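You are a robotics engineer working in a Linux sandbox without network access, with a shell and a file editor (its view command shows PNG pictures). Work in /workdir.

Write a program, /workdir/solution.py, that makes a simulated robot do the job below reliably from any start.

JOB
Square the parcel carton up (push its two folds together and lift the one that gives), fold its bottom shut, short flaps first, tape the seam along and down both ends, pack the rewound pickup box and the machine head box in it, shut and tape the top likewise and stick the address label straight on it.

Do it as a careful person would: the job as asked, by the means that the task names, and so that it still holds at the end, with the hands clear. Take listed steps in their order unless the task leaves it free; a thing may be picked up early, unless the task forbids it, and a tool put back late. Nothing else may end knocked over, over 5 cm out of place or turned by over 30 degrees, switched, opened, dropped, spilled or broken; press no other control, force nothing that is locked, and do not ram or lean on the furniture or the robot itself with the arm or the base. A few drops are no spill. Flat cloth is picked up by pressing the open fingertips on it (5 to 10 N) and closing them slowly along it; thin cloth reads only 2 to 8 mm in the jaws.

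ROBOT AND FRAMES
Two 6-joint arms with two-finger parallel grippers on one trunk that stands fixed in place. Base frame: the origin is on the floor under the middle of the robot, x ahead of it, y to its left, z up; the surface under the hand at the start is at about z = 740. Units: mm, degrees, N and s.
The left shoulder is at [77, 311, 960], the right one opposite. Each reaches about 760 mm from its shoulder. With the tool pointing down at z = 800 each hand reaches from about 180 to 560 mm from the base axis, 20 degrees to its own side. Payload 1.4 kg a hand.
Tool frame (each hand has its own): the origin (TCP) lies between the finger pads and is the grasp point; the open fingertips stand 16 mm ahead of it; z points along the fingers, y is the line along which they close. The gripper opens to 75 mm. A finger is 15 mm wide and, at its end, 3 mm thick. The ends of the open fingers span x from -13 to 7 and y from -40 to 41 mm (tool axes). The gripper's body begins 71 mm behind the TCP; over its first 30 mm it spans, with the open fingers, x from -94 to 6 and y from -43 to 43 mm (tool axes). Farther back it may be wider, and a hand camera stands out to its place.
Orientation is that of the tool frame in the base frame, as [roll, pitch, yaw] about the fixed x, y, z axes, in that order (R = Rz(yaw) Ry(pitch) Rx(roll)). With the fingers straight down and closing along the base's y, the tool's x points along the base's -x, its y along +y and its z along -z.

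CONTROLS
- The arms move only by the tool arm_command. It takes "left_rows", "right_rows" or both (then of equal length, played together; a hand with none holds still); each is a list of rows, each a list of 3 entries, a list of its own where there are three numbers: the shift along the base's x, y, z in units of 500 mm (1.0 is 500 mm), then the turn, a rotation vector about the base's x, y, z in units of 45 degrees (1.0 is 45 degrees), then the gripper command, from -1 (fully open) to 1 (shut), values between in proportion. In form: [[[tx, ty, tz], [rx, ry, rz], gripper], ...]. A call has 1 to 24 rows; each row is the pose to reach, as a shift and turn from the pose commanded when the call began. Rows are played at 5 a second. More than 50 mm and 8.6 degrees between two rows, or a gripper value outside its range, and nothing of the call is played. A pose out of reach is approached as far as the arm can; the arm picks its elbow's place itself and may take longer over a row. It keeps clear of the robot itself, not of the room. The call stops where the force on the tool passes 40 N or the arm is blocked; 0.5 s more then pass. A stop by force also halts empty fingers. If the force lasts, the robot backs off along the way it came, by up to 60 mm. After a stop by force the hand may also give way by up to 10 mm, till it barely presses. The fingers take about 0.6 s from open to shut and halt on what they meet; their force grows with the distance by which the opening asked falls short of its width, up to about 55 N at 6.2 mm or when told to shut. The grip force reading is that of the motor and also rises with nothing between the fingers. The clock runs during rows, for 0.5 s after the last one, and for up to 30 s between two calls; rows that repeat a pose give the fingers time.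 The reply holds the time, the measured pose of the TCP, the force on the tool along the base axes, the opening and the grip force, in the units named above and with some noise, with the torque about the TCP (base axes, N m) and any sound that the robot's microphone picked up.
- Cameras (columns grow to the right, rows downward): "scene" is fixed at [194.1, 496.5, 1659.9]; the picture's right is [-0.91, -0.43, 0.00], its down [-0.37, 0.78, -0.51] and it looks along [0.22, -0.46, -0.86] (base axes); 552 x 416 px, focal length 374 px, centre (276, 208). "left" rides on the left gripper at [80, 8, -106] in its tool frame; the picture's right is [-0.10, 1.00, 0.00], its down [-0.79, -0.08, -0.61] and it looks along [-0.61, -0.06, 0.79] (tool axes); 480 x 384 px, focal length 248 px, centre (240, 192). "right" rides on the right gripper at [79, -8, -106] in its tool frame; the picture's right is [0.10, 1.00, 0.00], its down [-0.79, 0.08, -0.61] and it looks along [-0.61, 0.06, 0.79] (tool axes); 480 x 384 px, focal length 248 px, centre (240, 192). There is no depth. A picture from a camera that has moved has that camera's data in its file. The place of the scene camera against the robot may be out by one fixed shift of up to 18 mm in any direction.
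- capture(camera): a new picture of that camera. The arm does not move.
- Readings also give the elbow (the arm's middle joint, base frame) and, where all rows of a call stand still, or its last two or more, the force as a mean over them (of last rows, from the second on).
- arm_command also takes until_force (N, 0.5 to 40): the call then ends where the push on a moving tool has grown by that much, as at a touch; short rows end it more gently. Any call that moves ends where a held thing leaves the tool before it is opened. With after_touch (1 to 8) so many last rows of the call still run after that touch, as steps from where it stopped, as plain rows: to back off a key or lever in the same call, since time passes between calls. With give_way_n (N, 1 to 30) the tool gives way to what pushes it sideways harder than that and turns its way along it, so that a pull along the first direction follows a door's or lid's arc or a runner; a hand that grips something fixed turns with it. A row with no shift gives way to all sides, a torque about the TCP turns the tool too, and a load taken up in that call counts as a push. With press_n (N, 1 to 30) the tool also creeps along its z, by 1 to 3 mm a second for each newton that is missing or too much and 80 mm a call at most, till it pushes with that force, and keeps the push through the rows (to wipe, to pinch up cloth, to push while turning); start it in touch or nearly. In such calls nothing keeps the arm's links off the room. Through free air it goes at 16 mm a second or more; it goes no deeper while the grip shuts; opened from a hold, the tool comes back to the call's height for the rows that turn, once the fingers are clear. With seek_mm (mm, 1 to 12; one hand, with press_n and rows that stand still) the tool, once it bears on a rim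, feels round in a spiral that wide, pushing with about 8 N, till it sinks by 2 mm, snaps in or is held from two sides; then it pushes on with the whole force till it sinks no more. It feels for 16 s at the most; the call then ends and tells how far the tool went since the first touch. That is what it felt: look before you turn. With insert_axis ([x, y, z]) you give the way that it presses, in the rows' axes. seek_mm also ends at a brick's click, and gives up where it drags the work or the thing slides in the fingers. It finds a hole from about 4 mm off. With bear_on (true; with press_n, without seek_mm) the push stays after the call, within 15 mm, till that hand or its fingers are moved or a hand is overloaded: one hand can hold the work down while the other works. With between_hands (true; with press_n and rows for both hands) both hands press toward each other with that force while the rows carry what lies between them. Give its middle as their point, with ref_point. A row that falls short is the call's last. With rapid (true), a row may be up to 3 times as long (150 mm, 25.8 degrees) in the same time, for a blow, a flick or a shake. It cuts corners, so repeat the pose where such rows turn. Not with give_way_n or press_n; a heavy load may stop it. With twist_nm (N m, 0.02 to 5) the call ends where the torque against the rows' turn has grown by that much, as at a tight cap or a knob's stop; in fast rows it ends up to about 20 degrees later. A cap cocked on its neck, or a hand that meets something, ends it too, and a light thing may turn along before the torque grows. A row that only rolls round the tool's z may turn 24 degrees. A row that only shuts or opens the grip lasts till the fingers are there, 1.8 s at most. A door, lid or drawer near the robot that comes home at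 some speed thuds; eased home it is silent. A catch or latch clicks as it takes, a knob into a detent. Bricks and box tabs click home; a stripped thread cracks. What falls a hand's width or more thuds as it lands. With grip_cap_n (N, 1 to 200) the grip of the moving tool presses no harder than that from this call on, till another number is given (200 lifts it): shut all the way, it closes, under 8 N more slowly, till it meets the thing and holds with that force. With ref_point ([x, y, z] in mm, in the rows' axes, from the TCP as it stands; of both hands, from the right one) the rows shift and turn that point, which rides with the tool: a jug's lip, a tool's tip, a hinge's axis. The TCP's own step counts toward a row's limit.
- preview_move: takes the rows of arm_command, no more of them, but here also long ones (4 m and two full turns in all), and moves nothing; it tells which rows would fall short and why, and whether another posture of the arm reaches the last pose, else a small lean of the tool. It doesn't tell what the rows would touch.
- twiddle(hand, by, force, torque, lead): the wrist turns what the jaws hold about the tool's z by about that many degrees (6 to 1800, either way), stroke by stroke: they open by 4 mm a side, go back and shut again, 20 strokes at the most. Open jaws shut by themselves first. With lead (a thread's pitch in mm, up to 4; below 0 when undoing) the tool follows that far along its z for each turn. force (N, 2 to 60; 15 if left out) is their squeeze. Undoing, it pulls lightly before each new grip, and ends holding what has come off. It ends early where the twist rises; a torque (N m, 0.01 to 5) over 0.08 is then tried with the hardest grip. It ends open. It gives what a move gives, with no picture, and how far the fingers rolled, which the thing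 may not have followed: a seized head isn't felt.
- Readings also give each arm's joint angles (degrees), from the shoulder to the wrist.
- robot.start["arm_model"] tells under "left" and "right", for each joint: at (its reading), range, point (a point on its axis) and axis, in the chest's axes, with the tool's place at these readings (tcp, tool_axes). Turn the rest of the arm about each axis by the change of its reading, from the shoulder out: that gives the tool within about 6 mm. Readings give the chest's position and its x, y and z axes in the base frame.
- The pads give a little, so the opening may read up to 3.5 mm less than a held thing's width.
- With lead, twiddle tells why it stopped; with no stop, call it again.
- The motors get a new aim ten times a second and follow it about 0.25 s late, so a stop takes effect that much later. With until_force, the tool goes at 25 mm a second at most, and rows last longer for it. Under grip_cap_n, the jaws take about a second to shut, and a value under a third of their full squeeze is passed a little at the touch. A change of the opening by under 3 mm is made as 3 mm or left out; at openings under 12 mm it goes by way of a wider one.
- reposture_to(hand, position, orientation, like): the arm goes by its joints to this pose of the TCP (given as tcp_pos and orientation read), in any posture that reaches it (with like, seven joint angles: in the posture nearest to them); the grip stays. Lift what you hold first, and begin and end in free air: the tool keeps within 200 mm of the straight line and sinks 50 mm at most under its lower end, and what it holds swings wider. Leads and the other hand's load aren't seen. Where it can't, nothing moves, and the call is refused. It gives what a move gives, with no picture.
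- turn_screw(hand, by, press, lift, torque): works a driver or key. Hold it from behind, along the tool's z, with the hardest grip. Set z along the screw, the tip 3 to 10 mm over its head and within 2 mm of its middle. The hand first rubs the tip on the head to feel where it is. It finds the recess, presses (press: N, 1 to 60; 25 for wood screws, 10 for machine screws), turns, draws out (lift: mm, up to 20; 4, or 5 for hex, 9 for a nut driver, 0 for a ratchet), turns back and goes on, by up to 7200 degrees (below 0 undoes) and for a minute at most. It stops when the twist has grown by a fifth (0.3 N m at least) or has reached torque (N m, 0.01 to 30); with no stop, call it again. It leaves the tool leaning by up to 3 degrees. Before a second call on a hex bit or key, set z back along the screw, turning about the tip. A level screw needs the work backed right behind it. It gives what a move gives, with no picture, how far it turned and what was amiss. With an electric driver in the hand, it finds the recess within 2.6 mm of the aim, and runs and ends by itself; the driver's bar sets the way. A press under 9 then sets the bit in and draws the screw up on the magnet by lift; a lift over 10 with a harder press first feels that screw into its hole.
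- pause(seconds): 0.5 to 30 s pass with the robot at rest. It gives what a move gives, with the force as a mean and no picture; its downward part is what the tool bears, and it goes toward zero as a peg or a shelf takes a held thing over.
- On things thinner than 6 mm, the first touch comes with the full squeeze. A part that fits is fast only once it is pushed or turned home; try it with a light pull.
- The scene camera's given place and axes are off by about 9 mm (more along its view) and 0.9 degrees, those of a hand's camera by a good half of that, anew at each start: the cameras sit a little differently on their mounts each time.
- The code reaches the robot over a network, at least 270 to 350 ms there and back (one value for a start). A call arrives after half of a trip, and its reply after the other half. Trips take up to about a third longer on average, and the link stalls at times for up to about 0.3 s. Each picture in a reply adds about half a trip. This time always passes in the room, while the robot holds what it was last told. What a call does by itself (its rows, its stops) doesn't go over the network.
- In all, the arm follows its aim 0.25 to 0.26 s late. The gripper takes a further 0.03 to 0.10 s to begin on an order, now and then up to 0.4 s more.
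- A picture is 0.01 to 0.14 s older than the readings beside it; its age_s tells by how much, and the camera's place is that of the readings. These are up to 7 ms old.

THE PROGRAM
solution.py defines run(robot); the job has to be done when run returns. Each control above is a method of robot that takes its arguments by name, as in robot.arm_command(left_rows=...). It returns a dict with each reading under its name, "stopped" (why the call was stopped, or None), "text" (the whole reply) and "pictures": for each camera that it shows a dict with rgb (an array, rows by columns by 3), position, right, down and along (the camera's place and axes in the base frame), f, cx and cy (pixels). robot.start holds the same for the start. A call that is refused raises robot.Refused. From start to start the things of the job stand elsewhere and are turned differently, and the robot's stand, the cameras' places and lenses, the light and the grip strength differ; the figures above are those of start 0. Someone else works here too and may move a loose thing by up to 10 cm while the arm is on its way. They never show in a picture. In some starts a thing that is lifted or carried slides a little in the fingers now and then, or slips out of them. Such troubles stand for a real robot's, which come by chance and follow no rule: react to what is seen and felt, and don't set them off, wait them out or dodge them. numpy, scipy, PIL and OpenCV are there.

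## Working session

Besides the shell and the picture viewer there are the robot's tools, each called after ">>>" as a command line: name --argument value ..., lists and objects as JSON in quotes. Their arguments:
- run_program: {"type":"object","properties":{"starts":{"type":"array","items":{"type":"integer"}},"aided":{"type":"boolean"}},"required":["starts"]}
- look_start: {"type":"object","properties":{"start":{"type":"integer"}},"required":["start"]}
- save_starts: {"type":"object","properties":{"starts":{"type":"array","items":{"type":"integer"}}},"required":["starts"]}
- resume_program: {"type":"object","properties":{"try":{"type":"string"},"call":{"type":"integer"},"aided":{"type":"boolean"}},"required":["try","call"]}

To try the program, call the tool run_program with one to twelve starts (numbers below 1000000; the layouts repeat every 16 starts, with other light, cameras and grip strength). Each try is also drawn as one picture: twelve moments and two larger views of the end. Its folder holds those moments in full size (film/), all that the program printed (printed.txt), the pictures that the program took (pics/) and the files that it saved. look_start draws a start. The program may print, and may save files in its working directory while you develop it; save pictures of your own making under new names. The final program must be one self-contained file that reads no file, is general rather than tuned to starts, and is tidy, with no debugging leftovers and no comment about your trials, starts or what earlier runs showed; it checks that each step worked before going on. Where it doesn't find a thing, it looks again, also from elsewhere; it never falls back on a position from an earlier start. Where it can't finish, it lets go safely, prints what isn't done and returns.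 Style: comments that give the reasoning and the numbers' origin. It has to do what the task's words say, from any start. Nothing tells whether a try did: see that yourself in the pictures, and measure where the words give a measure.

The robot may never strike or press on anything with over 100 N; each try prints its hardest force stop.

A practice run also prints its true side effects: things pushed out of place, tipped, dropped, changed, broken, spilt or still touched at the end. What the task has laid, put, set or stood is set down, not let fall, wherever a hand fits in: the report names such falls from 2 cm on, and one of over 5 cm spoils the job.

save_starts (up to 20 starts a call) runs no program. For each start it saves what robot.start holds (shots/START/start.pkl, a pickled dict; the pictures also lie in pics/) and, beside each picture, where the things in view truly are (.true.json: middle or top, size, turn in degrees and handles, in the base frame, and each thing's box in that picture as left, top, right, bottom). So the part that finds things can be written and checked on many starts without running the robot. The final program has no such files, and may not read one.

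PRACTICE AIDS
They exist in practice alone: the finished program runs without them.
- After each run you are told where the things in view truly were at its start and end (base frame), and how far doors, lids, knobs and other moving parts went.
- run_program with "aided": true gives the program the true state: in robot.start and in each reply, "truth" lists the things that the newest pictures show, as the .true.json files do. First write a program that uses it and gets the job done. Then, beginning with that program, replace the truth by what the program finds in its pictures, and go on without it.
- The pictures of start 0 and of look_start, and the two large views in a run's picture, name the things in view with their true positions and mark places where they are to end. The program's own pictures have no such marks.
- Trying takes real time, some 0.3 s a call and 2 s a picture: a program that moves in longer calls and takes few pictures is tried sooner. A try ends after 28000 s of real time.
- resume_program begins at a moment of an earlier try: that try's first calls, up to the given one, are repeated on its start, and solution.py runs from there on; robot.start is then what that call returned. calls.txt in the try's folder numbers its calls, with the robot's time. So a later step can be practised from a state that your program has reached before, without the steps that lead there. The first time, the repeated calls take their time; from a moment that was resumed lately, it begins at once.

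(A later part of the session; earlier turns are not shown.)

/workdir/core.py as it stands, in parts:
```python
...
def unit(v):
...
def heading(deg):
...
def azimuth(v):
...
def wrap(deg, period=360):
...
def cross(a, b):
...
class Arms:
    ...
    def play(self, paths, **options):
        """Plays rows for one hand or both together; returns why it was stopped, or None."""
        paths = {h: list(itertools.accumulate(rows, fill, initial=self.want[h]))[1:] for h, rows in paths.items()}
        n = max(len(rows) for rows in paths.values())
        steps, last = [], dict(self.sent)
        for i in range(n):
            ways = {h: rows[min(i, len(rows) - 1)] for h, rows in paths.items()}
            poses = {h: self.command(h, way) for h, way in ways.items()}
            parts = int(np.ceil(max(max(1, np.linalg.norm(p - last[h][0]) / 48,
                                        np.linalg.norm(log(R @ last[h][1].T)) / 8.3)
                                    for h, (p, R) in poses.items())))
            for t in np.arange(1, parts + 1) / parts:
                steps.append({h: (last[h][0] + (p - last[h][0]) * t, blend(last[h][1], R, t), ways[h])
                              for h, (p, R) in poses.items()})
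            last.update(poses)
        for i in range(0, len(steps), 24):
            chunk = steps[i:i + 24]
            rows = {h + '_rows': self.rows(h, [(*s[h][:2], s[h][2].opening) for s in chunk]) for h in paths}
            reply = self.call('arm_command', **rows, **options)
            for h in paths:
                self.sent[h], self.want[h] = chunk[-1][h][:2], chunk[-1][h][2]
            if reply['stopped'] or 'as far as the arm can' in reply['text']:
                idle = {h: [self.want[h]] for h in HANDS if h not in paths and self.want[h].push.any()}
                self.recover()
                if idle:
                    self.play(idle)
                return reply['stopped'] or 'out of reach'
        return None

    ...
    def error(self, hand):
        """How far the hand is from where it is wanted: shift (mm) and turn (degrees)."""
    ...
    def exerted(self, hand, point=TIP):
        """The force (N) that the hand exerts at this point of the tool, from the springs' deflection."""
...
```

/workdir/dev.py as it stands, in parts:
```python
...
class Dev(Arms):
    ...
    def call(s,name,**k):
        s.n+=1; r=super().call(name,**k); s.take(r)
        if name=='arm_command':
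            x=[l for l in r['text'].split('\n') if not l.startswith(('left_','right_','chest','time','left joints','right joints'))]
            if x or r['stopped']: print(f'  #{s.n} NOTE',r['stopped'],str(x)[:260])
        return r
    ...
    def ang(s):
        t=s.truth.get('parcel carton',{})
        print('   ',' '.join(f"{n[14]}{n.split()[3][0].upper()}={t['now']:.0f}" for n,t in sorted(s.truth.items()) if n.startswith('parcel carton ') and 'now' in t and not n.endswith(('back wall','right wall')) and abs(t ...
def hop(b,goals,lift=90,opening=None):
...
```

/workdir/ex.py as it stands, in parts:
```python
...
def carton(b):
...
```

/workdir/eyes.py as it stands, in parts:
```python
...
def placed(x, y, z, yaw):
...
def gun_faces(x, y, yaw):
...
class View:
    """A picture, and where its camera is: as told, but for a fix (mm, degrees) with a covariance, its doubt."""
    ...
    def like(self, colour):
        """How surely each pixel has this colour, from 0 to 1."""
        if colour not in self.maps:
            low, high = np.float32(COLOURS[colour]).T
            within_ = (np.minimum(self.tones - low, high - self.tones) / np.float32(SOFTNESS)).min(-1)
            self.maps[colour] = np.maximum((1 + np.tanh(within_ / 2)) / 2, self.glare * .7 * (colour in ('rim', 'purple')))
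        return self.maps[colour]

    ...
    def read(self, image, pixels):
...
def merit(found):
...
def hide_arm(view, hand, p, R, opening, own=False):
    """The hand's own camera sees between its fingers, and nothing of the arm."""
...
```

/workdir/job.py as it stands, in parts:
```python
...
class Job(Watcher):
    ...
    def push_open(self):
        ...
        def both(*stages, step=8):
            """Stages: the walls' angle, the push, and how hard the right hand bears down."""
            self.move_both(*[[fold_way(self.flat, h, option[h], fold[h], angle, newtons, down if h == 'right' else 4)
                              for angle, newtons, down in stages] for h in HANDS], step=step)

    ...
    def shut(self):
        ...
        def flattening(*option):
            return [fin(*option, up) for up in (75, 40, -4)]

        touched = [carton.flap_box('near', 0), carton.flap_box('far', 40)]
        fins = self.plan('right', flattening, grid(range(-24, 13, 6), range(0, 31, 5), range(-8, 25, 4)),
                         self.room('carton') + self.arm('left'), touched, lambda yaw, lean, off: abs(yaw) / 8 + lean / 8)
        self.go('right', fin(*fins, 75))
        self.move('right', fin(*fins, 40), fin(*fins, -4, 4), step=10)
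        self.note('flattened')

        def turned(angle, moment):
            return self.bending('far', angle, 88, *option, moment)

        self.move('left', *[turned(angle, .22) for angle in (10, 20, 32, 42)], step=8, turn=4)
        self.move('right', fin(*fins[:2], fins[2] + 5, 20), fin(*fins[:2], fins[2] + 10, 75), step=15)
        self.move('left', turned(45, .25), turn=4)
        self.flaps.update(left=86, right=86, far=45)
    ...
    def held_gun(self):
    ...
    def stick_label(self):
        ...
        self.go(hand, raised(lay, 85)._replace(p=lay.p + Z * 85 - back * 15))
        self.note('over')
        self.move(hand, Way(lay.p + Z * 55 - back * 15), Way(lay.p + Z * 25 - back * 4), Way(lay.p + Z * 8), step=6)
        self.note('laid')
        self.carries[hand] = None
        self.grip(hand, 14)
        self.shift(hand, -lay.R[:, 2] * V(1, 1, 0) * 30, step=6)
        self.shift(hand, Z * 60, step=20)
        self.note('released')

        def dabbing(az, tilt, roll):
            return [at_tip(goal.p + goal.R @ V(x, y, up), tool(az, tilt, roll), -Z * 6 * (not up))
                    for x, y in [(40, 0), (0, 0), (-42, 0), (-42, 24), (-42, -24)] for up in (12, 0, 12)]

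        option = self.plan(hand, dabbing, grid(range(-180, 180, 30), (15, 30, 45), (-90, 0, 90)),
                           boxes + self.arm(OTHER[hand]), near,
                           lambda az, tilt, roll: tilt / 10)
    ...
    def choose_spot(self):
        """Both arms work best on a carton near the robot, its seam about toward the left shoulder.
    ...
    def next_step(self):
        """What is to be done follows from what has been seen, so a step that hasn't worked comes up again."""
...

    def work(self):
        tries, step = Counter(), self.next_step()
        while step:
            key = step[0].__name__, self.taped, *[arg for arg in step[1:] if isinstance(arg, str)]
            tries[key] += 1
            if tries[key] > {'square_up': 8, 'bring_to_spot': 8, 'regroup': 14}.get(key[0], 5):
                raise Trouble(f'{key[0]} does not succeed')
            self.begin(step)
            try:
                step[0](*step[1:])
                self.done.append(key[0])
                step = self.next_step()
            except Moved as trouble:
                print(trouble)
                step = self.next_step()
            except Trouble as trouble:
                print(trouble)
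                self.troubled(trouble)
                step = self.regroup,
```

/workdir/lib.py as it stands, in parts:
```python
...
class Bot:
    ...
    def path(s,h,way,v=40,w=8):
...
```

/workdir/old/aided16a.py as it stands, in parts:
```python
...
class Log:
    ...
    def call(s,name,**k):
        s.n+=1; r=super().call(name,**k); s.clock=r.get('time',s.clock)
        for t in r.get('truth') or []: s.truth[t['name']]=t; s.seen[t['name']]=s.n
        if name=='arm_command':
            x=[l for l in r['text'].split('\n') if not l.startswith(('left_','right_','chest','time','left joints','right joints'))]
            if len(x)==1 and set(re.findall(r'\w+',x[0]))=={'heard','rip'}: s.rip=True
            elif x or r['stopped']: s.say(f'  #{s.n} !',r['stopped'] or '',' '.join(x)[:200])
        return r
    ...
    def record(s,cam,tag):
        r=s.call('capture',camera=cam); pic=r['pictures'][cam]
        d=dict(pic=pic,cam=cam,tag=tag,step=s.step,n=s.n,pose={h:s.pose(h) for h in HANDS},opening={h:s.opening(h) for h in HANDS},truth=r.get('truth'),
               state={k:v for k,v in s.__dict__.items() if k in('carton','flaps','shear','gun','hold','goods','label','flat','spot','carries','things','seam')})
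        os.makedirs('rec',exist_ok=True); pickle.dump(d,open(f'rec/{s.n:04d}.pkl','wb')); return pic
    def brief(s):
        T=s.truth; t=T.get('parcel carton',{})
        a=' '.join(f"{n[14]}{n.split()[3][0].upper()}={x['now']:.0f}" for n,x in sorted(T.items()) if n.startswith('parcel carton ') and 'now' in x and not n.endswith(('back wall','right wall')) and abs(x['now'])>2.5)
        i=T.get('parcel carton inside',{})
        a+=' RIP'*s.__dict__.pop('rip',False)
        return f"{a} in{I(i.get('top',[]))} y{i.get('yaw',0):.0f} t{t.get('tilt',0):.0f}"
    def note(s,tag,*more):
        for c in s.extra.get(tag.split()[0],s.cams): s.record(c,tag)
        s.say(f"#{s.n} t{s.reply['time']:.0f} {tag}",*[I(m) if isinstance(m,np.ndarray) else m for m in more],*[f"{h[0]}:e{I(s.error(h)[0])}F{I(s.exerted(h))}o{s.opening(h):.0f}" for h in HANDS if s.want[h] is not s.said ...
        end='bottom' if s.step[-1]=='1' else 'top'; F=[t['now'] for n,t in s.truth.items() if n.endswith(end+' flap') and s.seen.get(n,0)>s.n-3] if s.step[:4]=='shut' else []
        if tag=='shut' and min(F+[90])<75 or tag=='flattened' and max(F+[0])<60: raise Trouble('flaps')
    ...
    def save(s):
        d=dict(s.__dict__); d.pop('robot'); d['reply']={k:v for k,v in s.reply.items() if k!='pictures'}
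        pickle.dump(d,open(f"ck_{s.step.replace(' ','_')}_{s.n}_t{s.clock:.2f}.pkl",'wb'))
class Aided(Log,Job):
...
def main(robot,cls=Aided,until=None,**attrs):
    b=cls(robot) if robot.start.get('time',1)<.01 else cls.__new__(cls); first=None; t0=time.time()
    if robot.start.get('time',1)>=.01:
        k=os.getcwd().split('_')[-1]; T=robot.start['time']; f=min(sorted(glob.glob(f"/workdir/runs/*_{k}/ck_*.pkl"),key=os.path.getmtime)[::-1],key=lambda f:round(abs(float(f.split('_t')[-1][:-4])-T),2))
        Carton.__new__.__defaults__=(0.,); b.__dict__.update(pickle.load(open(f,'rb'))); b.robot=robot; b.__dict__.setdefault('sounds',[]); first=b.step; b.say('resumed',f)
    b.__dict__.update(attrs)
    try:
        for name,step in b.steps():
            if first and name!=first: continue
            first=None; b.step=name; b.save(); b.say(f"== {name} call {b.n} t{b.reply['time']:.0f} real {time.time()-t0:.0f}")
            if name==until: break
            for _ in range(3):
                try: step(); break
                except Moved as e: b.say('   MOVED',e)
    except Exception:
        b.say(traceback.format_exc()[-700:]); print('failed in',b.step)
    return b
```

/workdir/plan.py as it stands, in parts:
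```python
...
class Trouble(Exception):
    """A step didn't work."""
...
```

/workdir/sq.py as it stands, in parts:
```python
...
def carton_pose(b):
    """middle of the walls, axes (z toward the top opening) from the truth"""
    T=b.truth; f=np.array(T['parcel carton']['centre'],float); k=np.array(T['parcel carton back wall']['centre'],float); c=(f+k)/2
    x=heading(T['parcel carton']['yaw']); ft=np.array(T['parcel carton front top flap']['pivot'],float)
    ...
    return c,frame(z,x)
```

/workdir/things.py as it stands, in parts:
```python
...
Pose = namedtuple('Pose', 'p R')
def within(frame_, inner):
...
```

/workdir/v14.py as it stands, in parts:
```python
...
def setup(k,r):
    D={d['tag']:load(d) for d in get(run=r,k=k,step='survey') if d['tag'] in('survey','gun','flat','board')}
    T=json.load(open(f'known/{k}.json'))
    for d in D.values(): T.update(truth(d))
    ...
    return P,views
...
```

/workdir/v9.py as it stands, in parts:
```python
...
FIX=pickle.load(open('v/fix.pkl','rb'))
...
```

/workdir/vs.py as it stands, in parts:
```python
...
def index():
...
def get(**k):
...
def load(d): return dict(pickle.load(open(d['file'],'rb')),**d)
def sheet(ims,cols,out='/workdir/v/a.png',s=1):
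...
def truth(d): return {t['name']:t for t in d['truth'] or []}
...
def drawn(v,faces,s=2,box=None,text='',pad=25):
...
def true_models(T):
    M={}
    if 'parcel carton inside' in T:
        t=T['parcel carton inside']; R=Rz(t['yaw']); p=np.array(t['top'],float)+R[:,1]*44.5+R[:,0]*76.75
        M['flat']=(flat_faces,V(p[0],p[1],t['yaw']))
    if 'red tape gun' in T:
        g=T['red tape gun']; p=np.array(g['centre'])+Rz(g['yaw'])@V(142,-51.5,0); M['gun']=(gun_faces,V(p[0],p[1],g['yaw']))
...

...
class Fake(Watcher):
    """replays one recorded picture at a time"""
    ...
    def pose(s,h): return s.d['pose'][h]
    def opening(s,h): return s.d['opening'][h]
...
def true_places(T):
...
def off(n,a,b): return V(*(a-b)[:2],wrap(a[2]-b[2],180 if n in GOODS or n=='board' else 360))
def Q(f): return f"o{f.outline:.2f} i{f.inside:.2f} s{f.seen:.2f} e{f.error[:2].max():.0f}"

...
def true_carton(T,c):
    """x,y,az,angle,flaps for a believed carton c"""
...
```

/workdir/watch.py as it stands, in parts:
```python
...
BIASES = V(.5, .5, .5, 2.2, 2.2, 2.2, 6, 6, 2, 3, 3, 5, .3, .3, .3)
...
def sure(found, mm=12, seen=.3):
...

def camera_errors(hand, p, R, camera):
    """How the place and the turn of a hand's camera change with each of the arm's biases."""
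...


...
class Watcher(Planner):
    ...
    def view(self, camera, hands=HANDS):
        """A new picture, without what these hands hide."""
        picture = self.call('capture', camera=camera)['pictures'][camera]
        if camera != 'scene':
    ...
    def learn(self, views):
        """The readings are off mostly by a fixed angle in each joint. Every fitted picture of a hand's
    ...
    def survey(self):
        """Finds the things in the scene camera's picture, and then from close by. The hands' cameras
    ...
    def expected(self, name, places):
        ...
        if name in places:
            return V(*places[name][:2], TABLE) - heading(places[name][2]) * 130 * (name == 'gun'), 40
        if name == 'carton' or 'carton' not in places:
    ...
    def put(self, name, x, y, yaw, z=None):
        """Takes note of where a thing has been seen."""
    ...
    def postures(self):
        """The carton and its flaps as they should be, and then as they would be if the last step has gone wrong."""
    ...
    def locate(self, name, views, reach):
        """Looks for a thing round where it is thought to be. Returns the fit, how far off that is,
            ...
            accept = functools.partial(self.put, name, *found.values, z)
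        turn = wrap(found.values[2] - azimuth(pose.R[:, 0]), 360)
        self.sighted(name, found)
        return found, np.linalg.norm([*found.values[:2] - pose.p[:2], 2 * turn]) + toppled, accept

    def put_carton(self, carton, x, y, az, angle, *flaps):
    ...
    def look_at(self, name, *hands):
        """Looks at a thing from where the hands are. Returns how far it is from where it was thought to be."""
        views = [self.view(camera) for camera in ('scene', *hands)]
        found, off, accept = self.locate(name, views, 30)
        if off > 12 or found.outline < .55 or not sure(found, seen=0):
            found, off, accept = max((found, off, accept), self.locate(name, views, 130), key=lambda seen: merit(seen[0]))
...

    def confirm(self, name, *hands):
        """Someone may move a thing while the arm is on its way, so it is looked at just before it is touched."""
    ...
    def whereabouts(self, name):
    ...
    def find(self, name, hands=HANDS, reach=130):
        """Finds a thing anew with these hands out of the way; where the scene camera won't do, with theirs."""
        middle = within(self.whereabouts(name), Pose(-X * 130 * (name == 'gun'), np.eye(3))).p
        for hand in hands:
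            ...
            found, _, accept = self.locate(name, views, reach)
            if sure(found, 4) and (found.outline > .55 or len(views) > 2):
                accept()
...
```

```bash
cd /workdir && cat > aided.py <<'E'
"""dev: the job with logs, checkpoints and recorded pictures; the truth, if given, is only compared"""
import os, pickle, glob, time, json, traceback, re
from job import *
from vs import true_places, true_carton
np.set_printoptions(precision=0, suppress=True, linewidth=220)
def I(v): return '['+' '.join(f'{x:.0f}' for x in v)+']'
class Stop(BaseException): pass
class Shadow(Job):
    said={}; n=0; clock=0; step='survey'; until=None; t0=0
    def __init__(s,robot):
        s.truth={t['name']:t for t in robot.start.get('truth') or []}; s.seen={}; super().__init__(robot)
    def call(s,name,**k):
        s.n+=1; r=super().call(name,**k); s.clock=r.get('time',s.clock)
        for t in r.get('truth') or []: s.truth[t['name']]=t; s.seen[t['name']]=s.n
        if name=='arm_command':
            x=[l for l in r['text'].split('\n') if not l.startswith(('left_','right_','chest','time','left joints','right joints'))]
            if len(x)==1 and set(re.findall(r'\w+',x[0]))=={'heard','rip'}: s.rip=True
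            elif x or r['stopped']: s.say(f'  #{s.n} !',' '.join(x)[:200] or r['stopped'])
        if name=='capture':
            cam=k['camera']; d=dict(pic=r['pictures'][cam],cam=cam,tag=s.__dict__.pop('tag','view'),step=s.step,n=s.n,pose={h:s.pose(h) for h in HANDS},reading={h:s.reading(h) for h in HANDS},opening={h:s.opening(h) for h in HANDS},truth=r.get('truth'),
               state=copy.deepcopy({k:v for k,v in s.__dict__.items() if k not in('robot','reply','truth','seen','said')}))
            os.makedirs('rec',exist_ok=True); pickle.dump(d,open(f'rec/{s.n:04d}.pkl','wb'))
        return r
    def say(s,*a):
        with open('log.txt','a') as f: print(*a,file=f)
    def brief(s):
        T=s.truth; t=T.get('parcel carton',{})
        a=' '.join(f"{n[14]}{n.split()[3][0].upper()}={x['now']:.0f}" for n,x in sorted(T.items()) if n.startswith('parcel carton ') and 'now' in x and not n.endswith(('back wall','right wall')) and abs(x['now'])>2.5)
        i=T.get('parcel carton inside',{})
        a+=' RIP'*s.__dict__.pop('rip',False)
        return f"{a} in{I(i.get('top',[]))} y{i.get('yaw',0):.0f} t{t.get('tilt',0):.0f}"
    def note(s,tag,*more):
        word=tag.split()[0]; fresh=word in s.shots and s.truth
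        for c in s.shots.get(word,()) if fresh else (): s.tag=tag; s.call('capture',camera=c)
        s.say(f"#{s.n} t{s.reply['time']:.0f} {tag}",*[I(m) if isinstance(m,np.ndarray) else m for m in more],*[f"{h[0]}:e{I(s.error(h)[0])}F{I(s.exerted(h))}o{s.opening(h):.0f}" for h in HANDS if s.want[h] is not s.said.get(h) and tag!='roll'],'| '+s.brief() if fresh else 'RIP'*s.__dict__.pop('rip',False)); s.said=dict(s.want)
    shots={k:('scene',) for k in('flattened','latched','folded','shut','hanging','lifted','laid','over','peeled','released','held')}
    def planned(s,hand,path,option,score):
        s.say('   plan',hand,path.__name__,tuple(x if isinstance(x,str) else int(x) for x in option),round(score)); super().planned(hand,path,option,score)
    def sighted(s,name,f):
        T={n:t for n,t in s.truth.items() if s.seen.get(n,0)>s.n-4}; e=''
        try:
            if name=='tape':
                g=s.truth['red tape gun']; c=np.array(g['centre'],float); d=np.array(g['handles'][0])-c; H=s.held_gun(); G=exp(np.degrees(cross(unit(H.R@V(-89,-17,0)),unit(d))))@H.R
                t=true_carton(s.truth,s.carton); e='true %.0f'%((c+G@V(142,-51.5,0)-H.p-V(*(t[:2]-s.carton.c[:2]),0))@H.R[:,2])
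            else:
                t=true_carton(T,s.postures()[0][0]) if name=='carton' and s.fix is not None else true_places(T)[name]
                e=f.values-t; e[2]=wrap(e[2],180); e='err'+I(e if name!='carton' or f.values[4:].any() and abs(f.values[4:]).max()>1 else e[:4])
        except Exception: pass
        if s.fix is not None or not sure(f,20): s.say(f"   see #{s.n} {name} {len(f.views)}v {I(f.values)} {e} o{f.outline:.2f} i{f.inside:.2f} s{f.seen:.2f}"+(f" e{f.error[:2].max():.0f}" if f.error[:2].max()>3 else ''))
    def begin(s,step):
        s.step=step[0].__name__+''.join(' '+a.split()[0] for a in step[1:] if isinstance(a,str))+str(s.taped+1)
        d=dict(s.__dict__); d.pop('robot'); d['reply']={k:v for k,v in s.reply.items() if k!='pictures'}; d['next']=(step[0].__name__,*step[1:])
        pickle.dump(d,open(f"ck_{s.step.replace(' ','_')}_{s.n}_t{s.clock:.2f}.pkl",'wb'))
        s.say(f"== {s.step} call {s.n} t{s.reply['time']:.0f} real {time.time()-s.t0:.0f} |",s.brief())
        if s.step==s.until: raise Stop
    def troubled(s,t):
        tb=[f'{x.name}:{x.lineno}' for x in traceback.extract_tb(t.__traceback__)[1:] if x.name not in('play','move','move_both')]
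        s.say('  TROUBLE',str(t)[:110],'@',' '.join(tb))
def main(robot,cls=Shadow,**attrs):
    resumed=robot.start.get('time',1)>=.01; b=cls.__new__(cls) if resumed else cls(robot); first=None
    if resumed:
        k=os.getcwd().split('_')[-1]; T=robot.start['time']; f=min(sorted(glob.glob(f"/workdir/runs/*_{k}/ck_*.pkl"),key=os.path.getmtime)[::-1],key=lambda f:round(abs(float(f.split('_t')[-1][:-4])-T),2))
        Job.__init__(b,robot); b.__dict__.update(pickle.load(open(f,'rb'))); b.robot=robot; b.until=None; first=(getattr(b,b.next[0]),*b.next[1:]); b.say('resumed',f)
    b.__dict__.update(attrs); b.t0=time.time()
    try:
        if not resumed:
            b.survey(); b.choose_spot(); b.say('spot',I(b.spot),'edge',round(b.edge))
            try:
                P=true_places(b.truth); b.say('survey err',*[f"{n.split()[0]}{I(V(*(b.whereabouts(n).p[:2]-P[n][:2]),wrap(azimuth(b.whereabouts(n).R[:,0])-P[n][2],180)))}" for n in P if n not in('board','leaflet')])
            except Exception: pass
        b.work(first); b.say('DONE t',b.reply['time'],b.brief()); print('done')
    except Stop: pass
    except Exception as e:
        b.say('FAILED',traceback.format_exc()[-500:] if not isinstance(e,Trouble) else e); print('failed in',b.step)
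    b.say('bias',*[np.round(b.bias[h][:9],1).tolist() for h in HANDS])
    return b
E
python - <<'E'
def sub(f,a,b,n=1):
    s=open(f).read(); assert s.count(a)==n,(f,a,s.count(a)); open(f,'w').write(s.replace(a,b))
sub('job.py',"    def work(self):\n        tries, step = Counter(), self.next_step()","    def work(self, step=None):\n        tries, step = Counter(), step or self.next_step()")
sub('job.py',"""            except Moved as trouble:
                print(trouble)
                step = self.next_step()
            except Trouble as trouble:
                print(trouble)
                self.troubled(trouble)
                step = self.regroup,
""","""            except Trouble as trouble:
                self.troubled(trouble)
                step = self.next_step() if isinstance(trouble, Moved) else (self.regroup,)
""")
E
cat > solution.py <<'E'
import os, sys
os.environ['OMP_NUM_THREADS'] = '1'
sys.path.insert(0, '/workdir')
from aided import *
def run(robot): main(robot, until='fold_short right1')
E
export OMP_NUM_THREADS=1; python -m pyflakes job.py watch.py 2>/dev/null | grep -v "may be undefined\|unable to detect" | head; cat > v25.py <<'E'
from v14 import *
import time, json
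np.set_printoptions(precision=1,suppress=True,linewidth=200)
class F2(Fake):
    def __init__(s): super().__init__(); s.bias={h:np.zeros(15) for h in HANDS}; s.knowledge={h:np.diag(BIASES**-2) for h in HANDS}; s.packed=[]; s.taped=0; s.lost=set()
    def reading(s,h): return s.d['pose'][h]
    def call(s,name,camera): s.d=s.ds[camera]; return {'pictures':{camera:s.d['pic']}}
for run,k in ((89,10),(89,14)):
    w=F2(); w.fix=FIX[k]; w.green={'scene':None}; T=json.load(open(f'known/{k}.json')); P=true_places(T)
    for n in 'feeder','board','leaflet':
        if n in P: w.put(n,*P[n])
    G={}
    for d in get(run=run,k=k,tag=lambda t:t[:7]=='confirm'): G.setdefault(d['n']-('scene','left','right').index(d['cam']),{})[d['cam']]=d
    for n,g in G.items():
        w.ds={c:load(d) for c,d in g.items()}; d=w.ds['scene']; S=d['state']; name=d['tag'][8:]; w.carton=S.get('carton'); w.flat=S['flat']; w.angle=2; w.gun=S['gun']; w.flaps=dict(S.get('flaps',dict.fromkeys(SIDES,0))); w.carries=S['carries']
        if d['step'][:4] in('tape','roll','take'): w.flaps=dict.fromkeys(SIDES,90)
        if d['step']=='stand2': w.flaps=dict.fromkeys(SIDES,0)
        w.taped=int(d['step'] in('roll','stand2'))
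        p=w.whereabouts(name).p; H=[h for h in HANDS if np.linalg.norm(d['pose'][h][0]-p)<270 and not w.carries[h]]
        t0=time.time(); w.log=[]
        try: off=w.look_at(name,*H)
        except Trouble as e: off=-1
        print(k,d['step'],name,H,'off %.0f'%off,[Q(f) for _,f in w.log],'%.1fs'%(time.time()-t0),*[w.bias[h][:9] for h in H[:1]])
E
python v25.py
```

```text
10 turn gun gun ['right'] off 0 ['o0.78 i0.89 s0.33 e13', 'o0.80 i0.89 s0.33 e13'] 1.9s [0. 0. 0. 0. 0. 0. 0. 0. 0.]
10 square carton ['right'] off 3 ['o0.76 i1.00 s0.98 e1'] 0.5s [-0.2  0.1  0.   1.2 -0.9  2.   3.2 -0.2 -0. ]
10 square carton ['left', 'right'] off 4 ['o0.96 i0.99 s0.53 e3'] 1.2s [ 0.2 -0.1  0.  -1.4 -1.3 -0.2 -6.6  6.9 -0. ]
10 stand1 carton ['right'] off 8 ['o0.71 i0.99 s0.81 e1'] 0.6s [ 0.   0.1  0.1  0.8 -1.2  2.1  2.7 -2.1 -0.1]
10 flare1 carton ['left'] off 5 ['o0.75 i0.99 s0.74 e1'] 0.5s [  0.1  -0.1   0.1  -2.3  -1.1  -1.5 -13.4   3.9   0.2]
10 left1 carton ['right'] off 6 ['o0.89 i0.99 s0.64 e1'] 0.6s [ 0.1 -0.   0.1  1.1 -1.3  2.1  1.5 -4.  -0.3]
10 right1 carton ['right'] off 8 ['o0.91 i0.97 s0.65 e1'] 0.6s [ 0.1 -0.1  0.1  1.1 -1.5  2.1  1.  -3.5 -0.3]
10 placer1 carton ['right'] off 8 ['o0.82 i0.98 s0.61 e1'] 0.6s [ 0.1 -0.1  0.1  1.  -1.5  2.1  0.3 -3.  -0.2]
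10 shut1 carton ['left'] off 8 ['o0.80 i0.99 s0.47 e1'] 0.5s [  0.3  -0.2   0.1  -2.2  -1.1  -0.9 -15.2   1.5   0.3]
10 take1 gun ['right'] off -1 ['o0.48 i0.50 s0.09 e7', 'o0.00 i0.00 s0.01 e40'] 1.6s [ 0.1 -0.1  0.1  1.  -1.5  2.1  0.3 -3.  -0.2]
10 tape1 carton ['left'] off 11 ['o0.66 i0.90 s0.53 e1'] 0.4s [  0.4  -0.1   0.1  -2.4  -1.2  -1.  -15.4   1.8   0. ]
10 roll carton ['left', 'right'] off 5 ['o0.82 i0.97 s0.68 e2'] 1.1s [  0.4  -0.1   0.1  -2.5  -1.3  -0.9 -16.    1.   -0.1]
14 turn gun gun ['right'] off 5 ['o0.79 i0.83 s0.69 e3'] 0.5s [-0.1 -0.3 -0.1 -0.5 -0.   0.6 -2.3 -0.2  0.5]
14 square carton ['right'] off 1 ['o0.97 i0.96 s0.53 e1'] 0.6s [-0.4 -0.3 -0.  -0.5  0.7 -1.2 -2.3 -4.3  0.5]
14 square carton ['right'] off 1 ['o0.89 i0.92 s0.44 e1'] 0.6s [-0.4 -0.3 -0.  -0.7  0.7 -1.1 -2.8 -3.8  0.3]
14 square carton ['left', 'right'] off 1 ['o0.90 i0.99 s0.78 e1'] 1.7s [ 0.2  0.4  0.3  2.8  2.3 -0.6  1.9  2.6 -0.5]
14 square carton ['right'] off 2 ['o0.96 i0.98 s0.45 e1'] 0.6s [-0.4 -0.2 -0.  -1.2  0.9 -1.4 -4.9 -4.7  0. ]
14 square carton ['left', 'right'] off 1 ['o0.93 i0.99 s0.72 e1'] 1.7s [ 0.3  0.6  0.4  2.2  1.8 -0.5  4.1  2.2 -0.9]
14 stand1 carton ['right'] off 1 ['o0.87 i0.90 s0.77 e1'] 0.7s [-0.3 -0.1 -0.  -1.4  0.8 -1.5 -5.7 -4.1  0.1]
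14 flare1 carton ['left', 'right'] off 3 ['o0.84 i0.97 s0.39 e1'] 1.6s [ 0.3  0.9  0.4  3.   0.7  0.5  9.6 -2.9 -0. ]
14 left1 carton ['right'] off 1 ['o0.95 i0.96 s0.31 e1'] 0.9s [-0.3 -0.  -0.1 -1.3  0.9 -1.5 -5.4 -3.2 -0.1]
14 right1 carton ['right'] off 2 ['o0.74 i0.98 s0.53 e1'] 0.7s [-0.3  0.  -0.1 -1.3  0.9 -1.5 -5.3 -2.5 -0.2]
14 shut1 carton ['left'] off 2 ['o0.71 i0.99 s0.40 e1'] 0.8s [ 0.1  0.8  0.1  3.5  0.5  0.6 10.5 -1.5  0.7]
```

```bash
cd /workdir && export OMP_NUM_THREADS=1 && cat > v26.py <<'E'
from v14 import *
ims=[]
for d in get(run=89,tag='confirm gun',cam='right',k=lambda k:k in(10,2,4,14))[:8]:
    d=load(d); S=d['state']; g=S['gun']; w=Fake(); w.carries=S['carries']
    v=View(d['pic'],np.zeros(6),np.diag(V(6,6,6,2,2,2)**2)); v.pic=d['pic']['rgb']; hide_arm(v,'right',*d['pose']['right'],d['opening']['right'],True)
    ims.append(drawn(v,[gun_faces(*g.p[:2],azimuth(g.R[:,0]))],1,None,f"{d['k']} {d['step']}"))
sheet(ims,4,s=.75)
E
python v26.py
```

```text
(no output)
```

View /workdir/v/a.png

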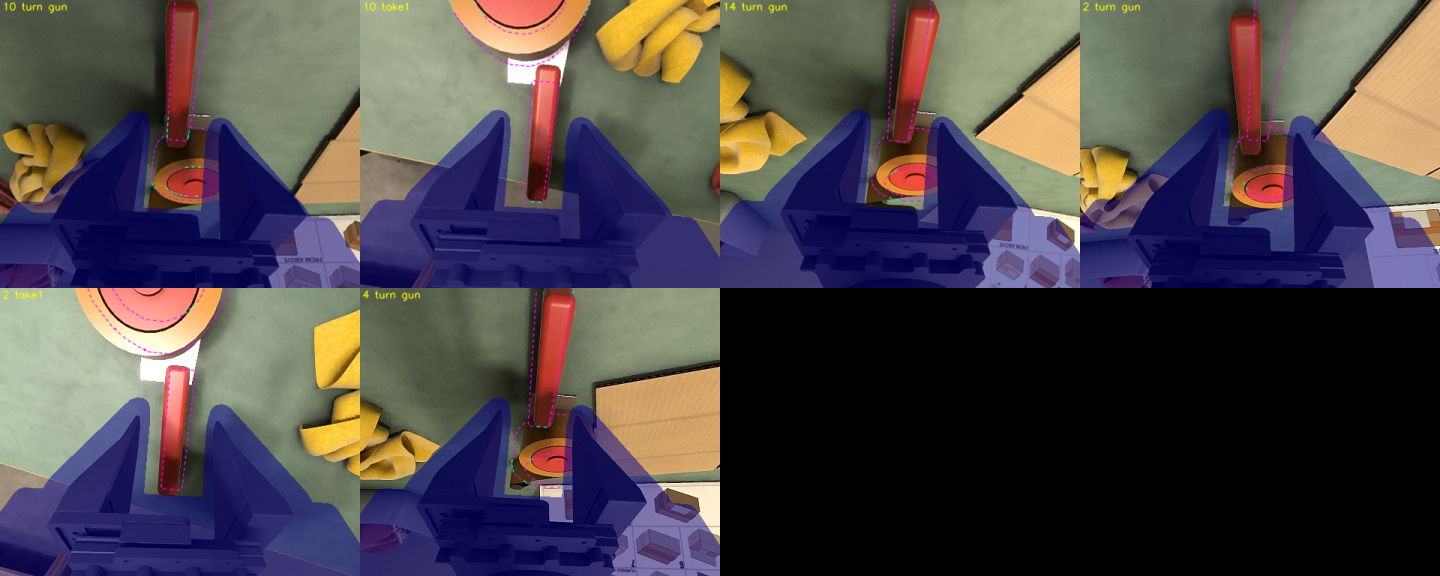

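```bash
cd /workdir && export OMP_NUM_THREADS=1 && python - <<'E'
def sub(f,a,b,n=1):
    s=open(f).read(); assert s.count(a)==n,(f,a,s.count(a)); open(f,'w').write(s.replace(a,b))
def cut(f,a,b,new):
    s=open(f).read(); assert s.count(a)==1,(f,a,s.count(a)); i=s.index(a); j=s.index(b,i) if b else len(s); open(f,'w').write(s[:i]+new+s[j:])
f='watch.py'
cut(f,"        found, off, accept = self.locate(name, views, 30)\n","    def confirm(",'''        near, off, _ = sightings = self.locate(name, views, 30)
        doubtful = off > 12 or near.outline < .55 or not sure(near, 25, 0)
        sightings = [sightings] + ([self.locate(name, views, 130)] if doubtful else [])
        for found, off, accept in sorted(sightings, key=lambda seen: -merit(seen[0])):
            if sure(found, 25, 0):
                accept()
                self.learn(found.views)
                return off
        if near.inside < .3:
            self.lost.add(name)
            raise Trouble(f'the {name} is not seen')
        return 0

''')
sub(f,"        near, off, _ = sightings = self.locate(name, views, 30)\n        doubtful = off > 12 or near.outline < .55 or not sure(near, 25, 0)\n        sightings = [sightings] + ([self.locate(name, views, 130)] if doubtful else [])\n",
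"        sightings = [self.locate(name, views, 30)]\n        near, off, _ = sightings[0]\n        if off > 12 or near.outline < .55 or not sure(near, 25, 0):\n            sightings.append(self.locate(name, views, 130))\n")
sub(f,"""        turn = wrap(found.values[2] - azimuth(pose.R[:, 0]), 360)
        self.sighted(name, found)
        return found, np.linalg.norm([*found.values[:2] - pose.p[:2], 2 * turn]) + toppled, accept
""","""        x, y, yaw = found.values[:3]
        shift = middle_of(name, placed(x, y, pose.p[2], yaw)) - middle_of(name, pose)
        self.sighted(name, found)
        return found, np.linalg.norm([*shift[:2], 2 * wrap(yaw - azimuth(pose.R[:, 0]))]) + toppled, accept
""")
sub(f,"within(self.whereabouts(name), Pose(-X * 130 * (name == 'gun'), np.eye(3))).p","middle_of(name, self.whereabouts(name))")
sub(f,"return V(*places[name][:2], TABLE) - heading(places[name][2]) * 130 * (name == 'gun'), 40","return middle_of(name, placed(*places[name][:2], TABLE, places[name][2])), 40")
sub(f,"def camera_errors(",'''def middle_of(name, pose):
    return pose.p - pose.R[:, 0] * 150 * (name == 'gun')


def camera_errors(''')
sub(f,"if sure(found, 4) and","if sure(found, 12 if name == 'gun' else 4) and")
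sub('eyes.py',"""            self.maps[colour] = np.maximum((1 + np.tanh(within_ / 2)) / 2, self.glare * .7 * (colour in ('rim', 'purple')))
""","""            # Where red is overexposed, a colour pales.
            paled = self.tones[..., 0] > low[0] / 2 if colour in ('red', 'orange') else colour in ('rim', 'purple')
            self.maps[colour] = np.maximum((1 + np.tanh(within_ / 2)) / 2, self.glare * .7 * paled)
""")
E
python v25.py | grep gun
```

```text
10 turn gun gun ['right'] off 7 ['o0.78 i0.89 s0.33 e13'] 0.5s [-0.  -0.   0.   1.  -0.1  0.4  0.2 -0.2  0.2]
10 take1 gun ['right'] off 3 ['o0.67 i0.69 s0.16 e5'] 0.4s [ 0.1 -0.1  0.1  1.1 -1.5  2.2  0.6 -3.2 -0.1]
14 turn gun gun ['right'] off 4 ['o0.78 i0.83 s0.69 e3'] 0.5s [-0.1 -0.3 -0.1 -0.5 -0.1  0.6 -2.  -0.2  0.5]
```

>>> run_program --starts '[18,46]' --aided true

```text
start 18: the program ran to its end; ended at 477 s after 260 calls; force stops 0; side effects: none; picture: runs/091_start18/film.png
truly, at the start (base frame, mm): rewound pickup box middle [447.0, 72.0, 772.0], turned 86.0 degrees; parcel carton inside top [395.0, -196.0, 818.0], turned -125.0 degrees; machine head box middle [537.0, 66.0, 769.0], turned 86.0 degrees; address label middle [502.0, 223.0, 827.0], turned -4.0 degrees; parcel carton front bottom flap middle [359.0, -170.0, 742.0], turned to 0.0 degrees (shut 90.0, open 0.0); parcel carton back bottom flap middle [273.0, -294.0, 751.0], turned to 0.0 degrees (shut 90.0, open 0.0); parcel carton left bottom flap middle [382.0, -144.0, 748.0], turned to 0.0 degrees (shut 90.0, open 0.0); parcel carton back wall middle [346.0, -344.0, 751.0], turned to 178.0 degrees (shut 90.0, open 0.0); parcel carton left wall middle [451.0, -192.0, 748.0], turned to 2.0 degrees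 (shut 90.0, open 0.0); parcel carton front top flap middle [504.0, -272.0, 742.0], turned to 0.0 degrees (shut 90.0, open 0.0); parcel carton back top flap middle [419.0, -395.0, 751.0], turned to 0.0 degrees (shut 90.0, open 0.0); parcel carton left top flap middle [521.0, -241.0, 748.0], turned to 0.0 degrees (shut 90.0, open 0.0); label feeder middle [504.0, 249.0, 789.0], turned -4.0 degrees; red tape gun middle [392.0, -568.0, 769.0], turned -11.0 degrees; olive work board middle [498.0, 157.0, 746.0], turned -4.0 degrees; carton leaflet middle [742.0, -201.0, 873.0], turned -94.0 degrees
truly, at the end (base frame, mm): parcel carton middle [293.0, -170.0, 866.0], turned -52.0 degrees; rewound pickup box middle [460.0, 80.0, 772.0], turned 95.0 degrees; parcel carton inside top [354.0, -123.0, 911.0], turned -52.0 degrees; machine head box middle [537.0, 66.0, 769.0], turned 86.0 degrees; address label middle [502.0, 224.0, 827.0], turned -4.0 degrees; parcel carton right bottom flap middle [424.0, -214.0, 951.0], turned to 0.0 degrees (shut 90.0, open 0.0); parcel carton front bottom flap middle [293.0, -170.0, 955.0], turned to -1.4 degrees (shut 90.0, open 0.0); parcel carton right wall middle [425.0, -214.0, 866.0], turned to 87.4 degrees (shut 90.0, open 0.0); label feeder middle [504.0, 249.0, 789.0], turned -4.0 degrees; parcel carton right top flap middle [424.0, -214.0, 782.0], turned to 0.2 degrees (shut 90.0, open 0.0); parcel carton front top flap middle [294.0, -170.0, 778.0], turned to 0.4 degrees (shut 90.0, open 0.0); parcel carton left wall middle [288.0, -37.0, 866.0], turned to 87.4 degrees (shut 90.0, open 0.0); parcel carton left bottom flap middle [308.0, -66.0, 925.0], turned to 71.3 degrees (shut 90.0, open 0.0); parcel carton back bottom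 flap middle [420.0, -80.0, 955.0], turned to -2.6 degrees (shut 90.0, open 0.0); olive work board middle [498.0, 157.0, 746.0], turned -4.0 degrees; red tape gun middle [421.0, -591.0, 769.0], turned 19.0 degrees
truly, parts that move: parcel carton front bottom flap turns from 90 (shut) to 0 (open) degrees: 0 at the start, -1.5 to 0.1 on the way, -1.4 at the end; parcel carton back bottom flap turns from 90 (shut) to 0 (open) degrees: 0 at the start, -30.1 to 26.5 on the way, -2.6 at the end; parcel carton left bottom flap turns from 90 (shut) to 0 (open) degrees: 0 at the start, 0 to 133 on the way, 71.3 at the end; parcel carton back wall turns from 90 (shut) to 0 (open) degrees: 178 at the start, 45 to 178 on the way, 92.6 at the end; parcel carton left wall turns from 90 (shut) to 0 (open) degrees: 2 at the start, 2 to 135 on the way, 87.4 at the end; parcel carton front top flap turns from 90 (shut) to 0 (open) degrees: 0 at the start, -0.6 to 11.1 on the way, 0.4 at the end; parcel carton back top flap turns from 90 (shut) to 0 (open) degrees: 0 at the start, -4.6 to 8.1 on the way, 1 at the end; parcel carton left top flap turns from 90 (shut) to 0 (open) degrees: 0 at the start, 0 to 0.1 on the way, 0.1 at the end

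start 46: the program ran to its end; ended at 326 s after 160 calls; force stops 0; side effects: none; picture: runs/091_start46/film.png
truly, at the start (base frame, mm): parcel carton middle [409.0, -158.0, 742.0], turned -106.0 degrees; rewound pickup box middle [482.0, 269.0, 772.0], turned -91.0 degrees; parcel carton inside top [366.0, -146.0, 818.0], turned -106.0 degrees; machine head box middle [392.0, 271.0, 769.0], turned -91.0 degrees; address label middle [435.0, 115.0, 827.0], turned 179.0 degrees; label feeder middle [434.0, 89.0, 789.0], turned 179.0 degrees; parcel carton left bottom flap middle [337.0, -101.0, 748.0], turned to 0.0 degrees (shut 90.0, open 0.0); parcel carton front bottom flap middle [323.0, -134.0, 742.0], turned to 0.0 degrees (shut 90.0, open 0.0); parcel carton left wall middle [418.0, -124.0, 748.0], turned to 2.0 degrees (shut 90.0, open 0.0); parcel carton back bottom flap middle [282.0, -278.0, 751.0], turned to 0.0 degrees (shut 90.0, open 0.0); olive work board middle [436.0, 182.0, 746.0], turned 179.0 degrees; parcel carton back wall middle [367.0, -302.0, 751.0], turned to 178.0 degrees (shut 90.0, open 0.0); parcel carton left top flap middle [500.0, -148.0, 748.0], turned to 0.0 degrees (shut 90.0, open 0.0); parcel carton front top flap middle [494.0, -183.0, 742.0], turned to 0.0 degrees (shut 90.0, open 0.0); parcel carton back top flap middle [452.0, -327.0, 751.0], turned to 0.0 degrees (shut 90.0, open 0.0)
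truly, at the end (base frame, mm): parcel carton middle [307.0, -198.0, 866.0], turned -55.0 degrees; rewound pickup box middle [482.0, 269.0, 772.0], turned -91.0 degrees; parcel carton inside top [370.0, -154.0, 911.0], turned -55.0 degrees; machine head box middle [392.0, 271.0, 769.0], turned -91.0 degrees; address label middle [435.0, 115.0, 827.0], turned 179.0 degrees; parcel carton front bottom flap middle [307.0, -199.0, 955.0], turned to -1.4 degrees (shut 90.0, open 0.0); parcel carton right bottom flap middle [436.0, -248.0, 951.0], turned to -0.0 degrees (shut 90.0, open 0.0); parcel carton right wall middle [436.0, -248.0, 866.0], turned to 87.4 degrees (shut 90.0, open 0.0); olive work board middle [436.0, 182.0, 746.0], turned 179.0 degrees; label feeder middle [434.0, 89.0, 789.0], turned 179.0 degrees; parcel carton right top flap middle [436.0, -248.0, 782.0], turned to 0.1 degrees (shut 90.0, open 0.0); parcel carton front top flap middle [308.0, -198.0, 778.0], turned to 0.6 degrees (shut 90.0, open 0.0); parcel carton left bottom flap middle [327.0, -96.0, 925.0], turned to 71.4 degrees (shut 90.0, open 0.0); parcel carton back bottom flap middle [438.0, -114.0, 955.0], turned to -2.6 degrees (shut 90.0, open 0.0); parcel carton back wall middle [437.0, -115.0, 866.0], turned to 92.6 degrees (shut 90.0, open 0.0); parcel carton left wall middle [308.0, -65.0, 866.0], turned to 87.4 degrees (shut 90.0, open 0.0)
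truly, parts that move: parcel carton left bottom flap turns from 90 (shut) to 0 (open) degrees: 0 at the start, 0 to 134 on the way, 71.4 at the end; parcel carton front bottom flap turns from 90 (shut) to 0 (open) degrees: 0 at the start, -1.5 to 0.4 on the way, -1.4 at the end; parcel carton left wall turns from 90 (shut) to 0 (open) degrees: 2 at the start, 2 to 135 on the way, 87.4 at the end; parcel carton back bottom flap turns from 90 (shut) to 0 (open) degrees: 0 at the start, -34.2 to 18.2 on the way, -2.6 at the end; parcel carton back wall turns from 90 (shut) to 0 (open) degrees: 178 at the start, 45 to 178 on the way, 92.6 at the end; parcel carton left top flap turns from 90 (shut) to 0 (open) degrees: 0 at the start, 0 to 0 on the way, 0 at the end; parcel carton front top flap turns from 90 (shut) to 0 (open) degrees: 0 at the start, -0.2 to 10.9 on the way, 0.6 at the end; parcel carton back top flap turns from 90 (shut) to 0 (open) degrees: 0 at the start, -4.1 to 6.2 on the way, 0.8 at the end
```

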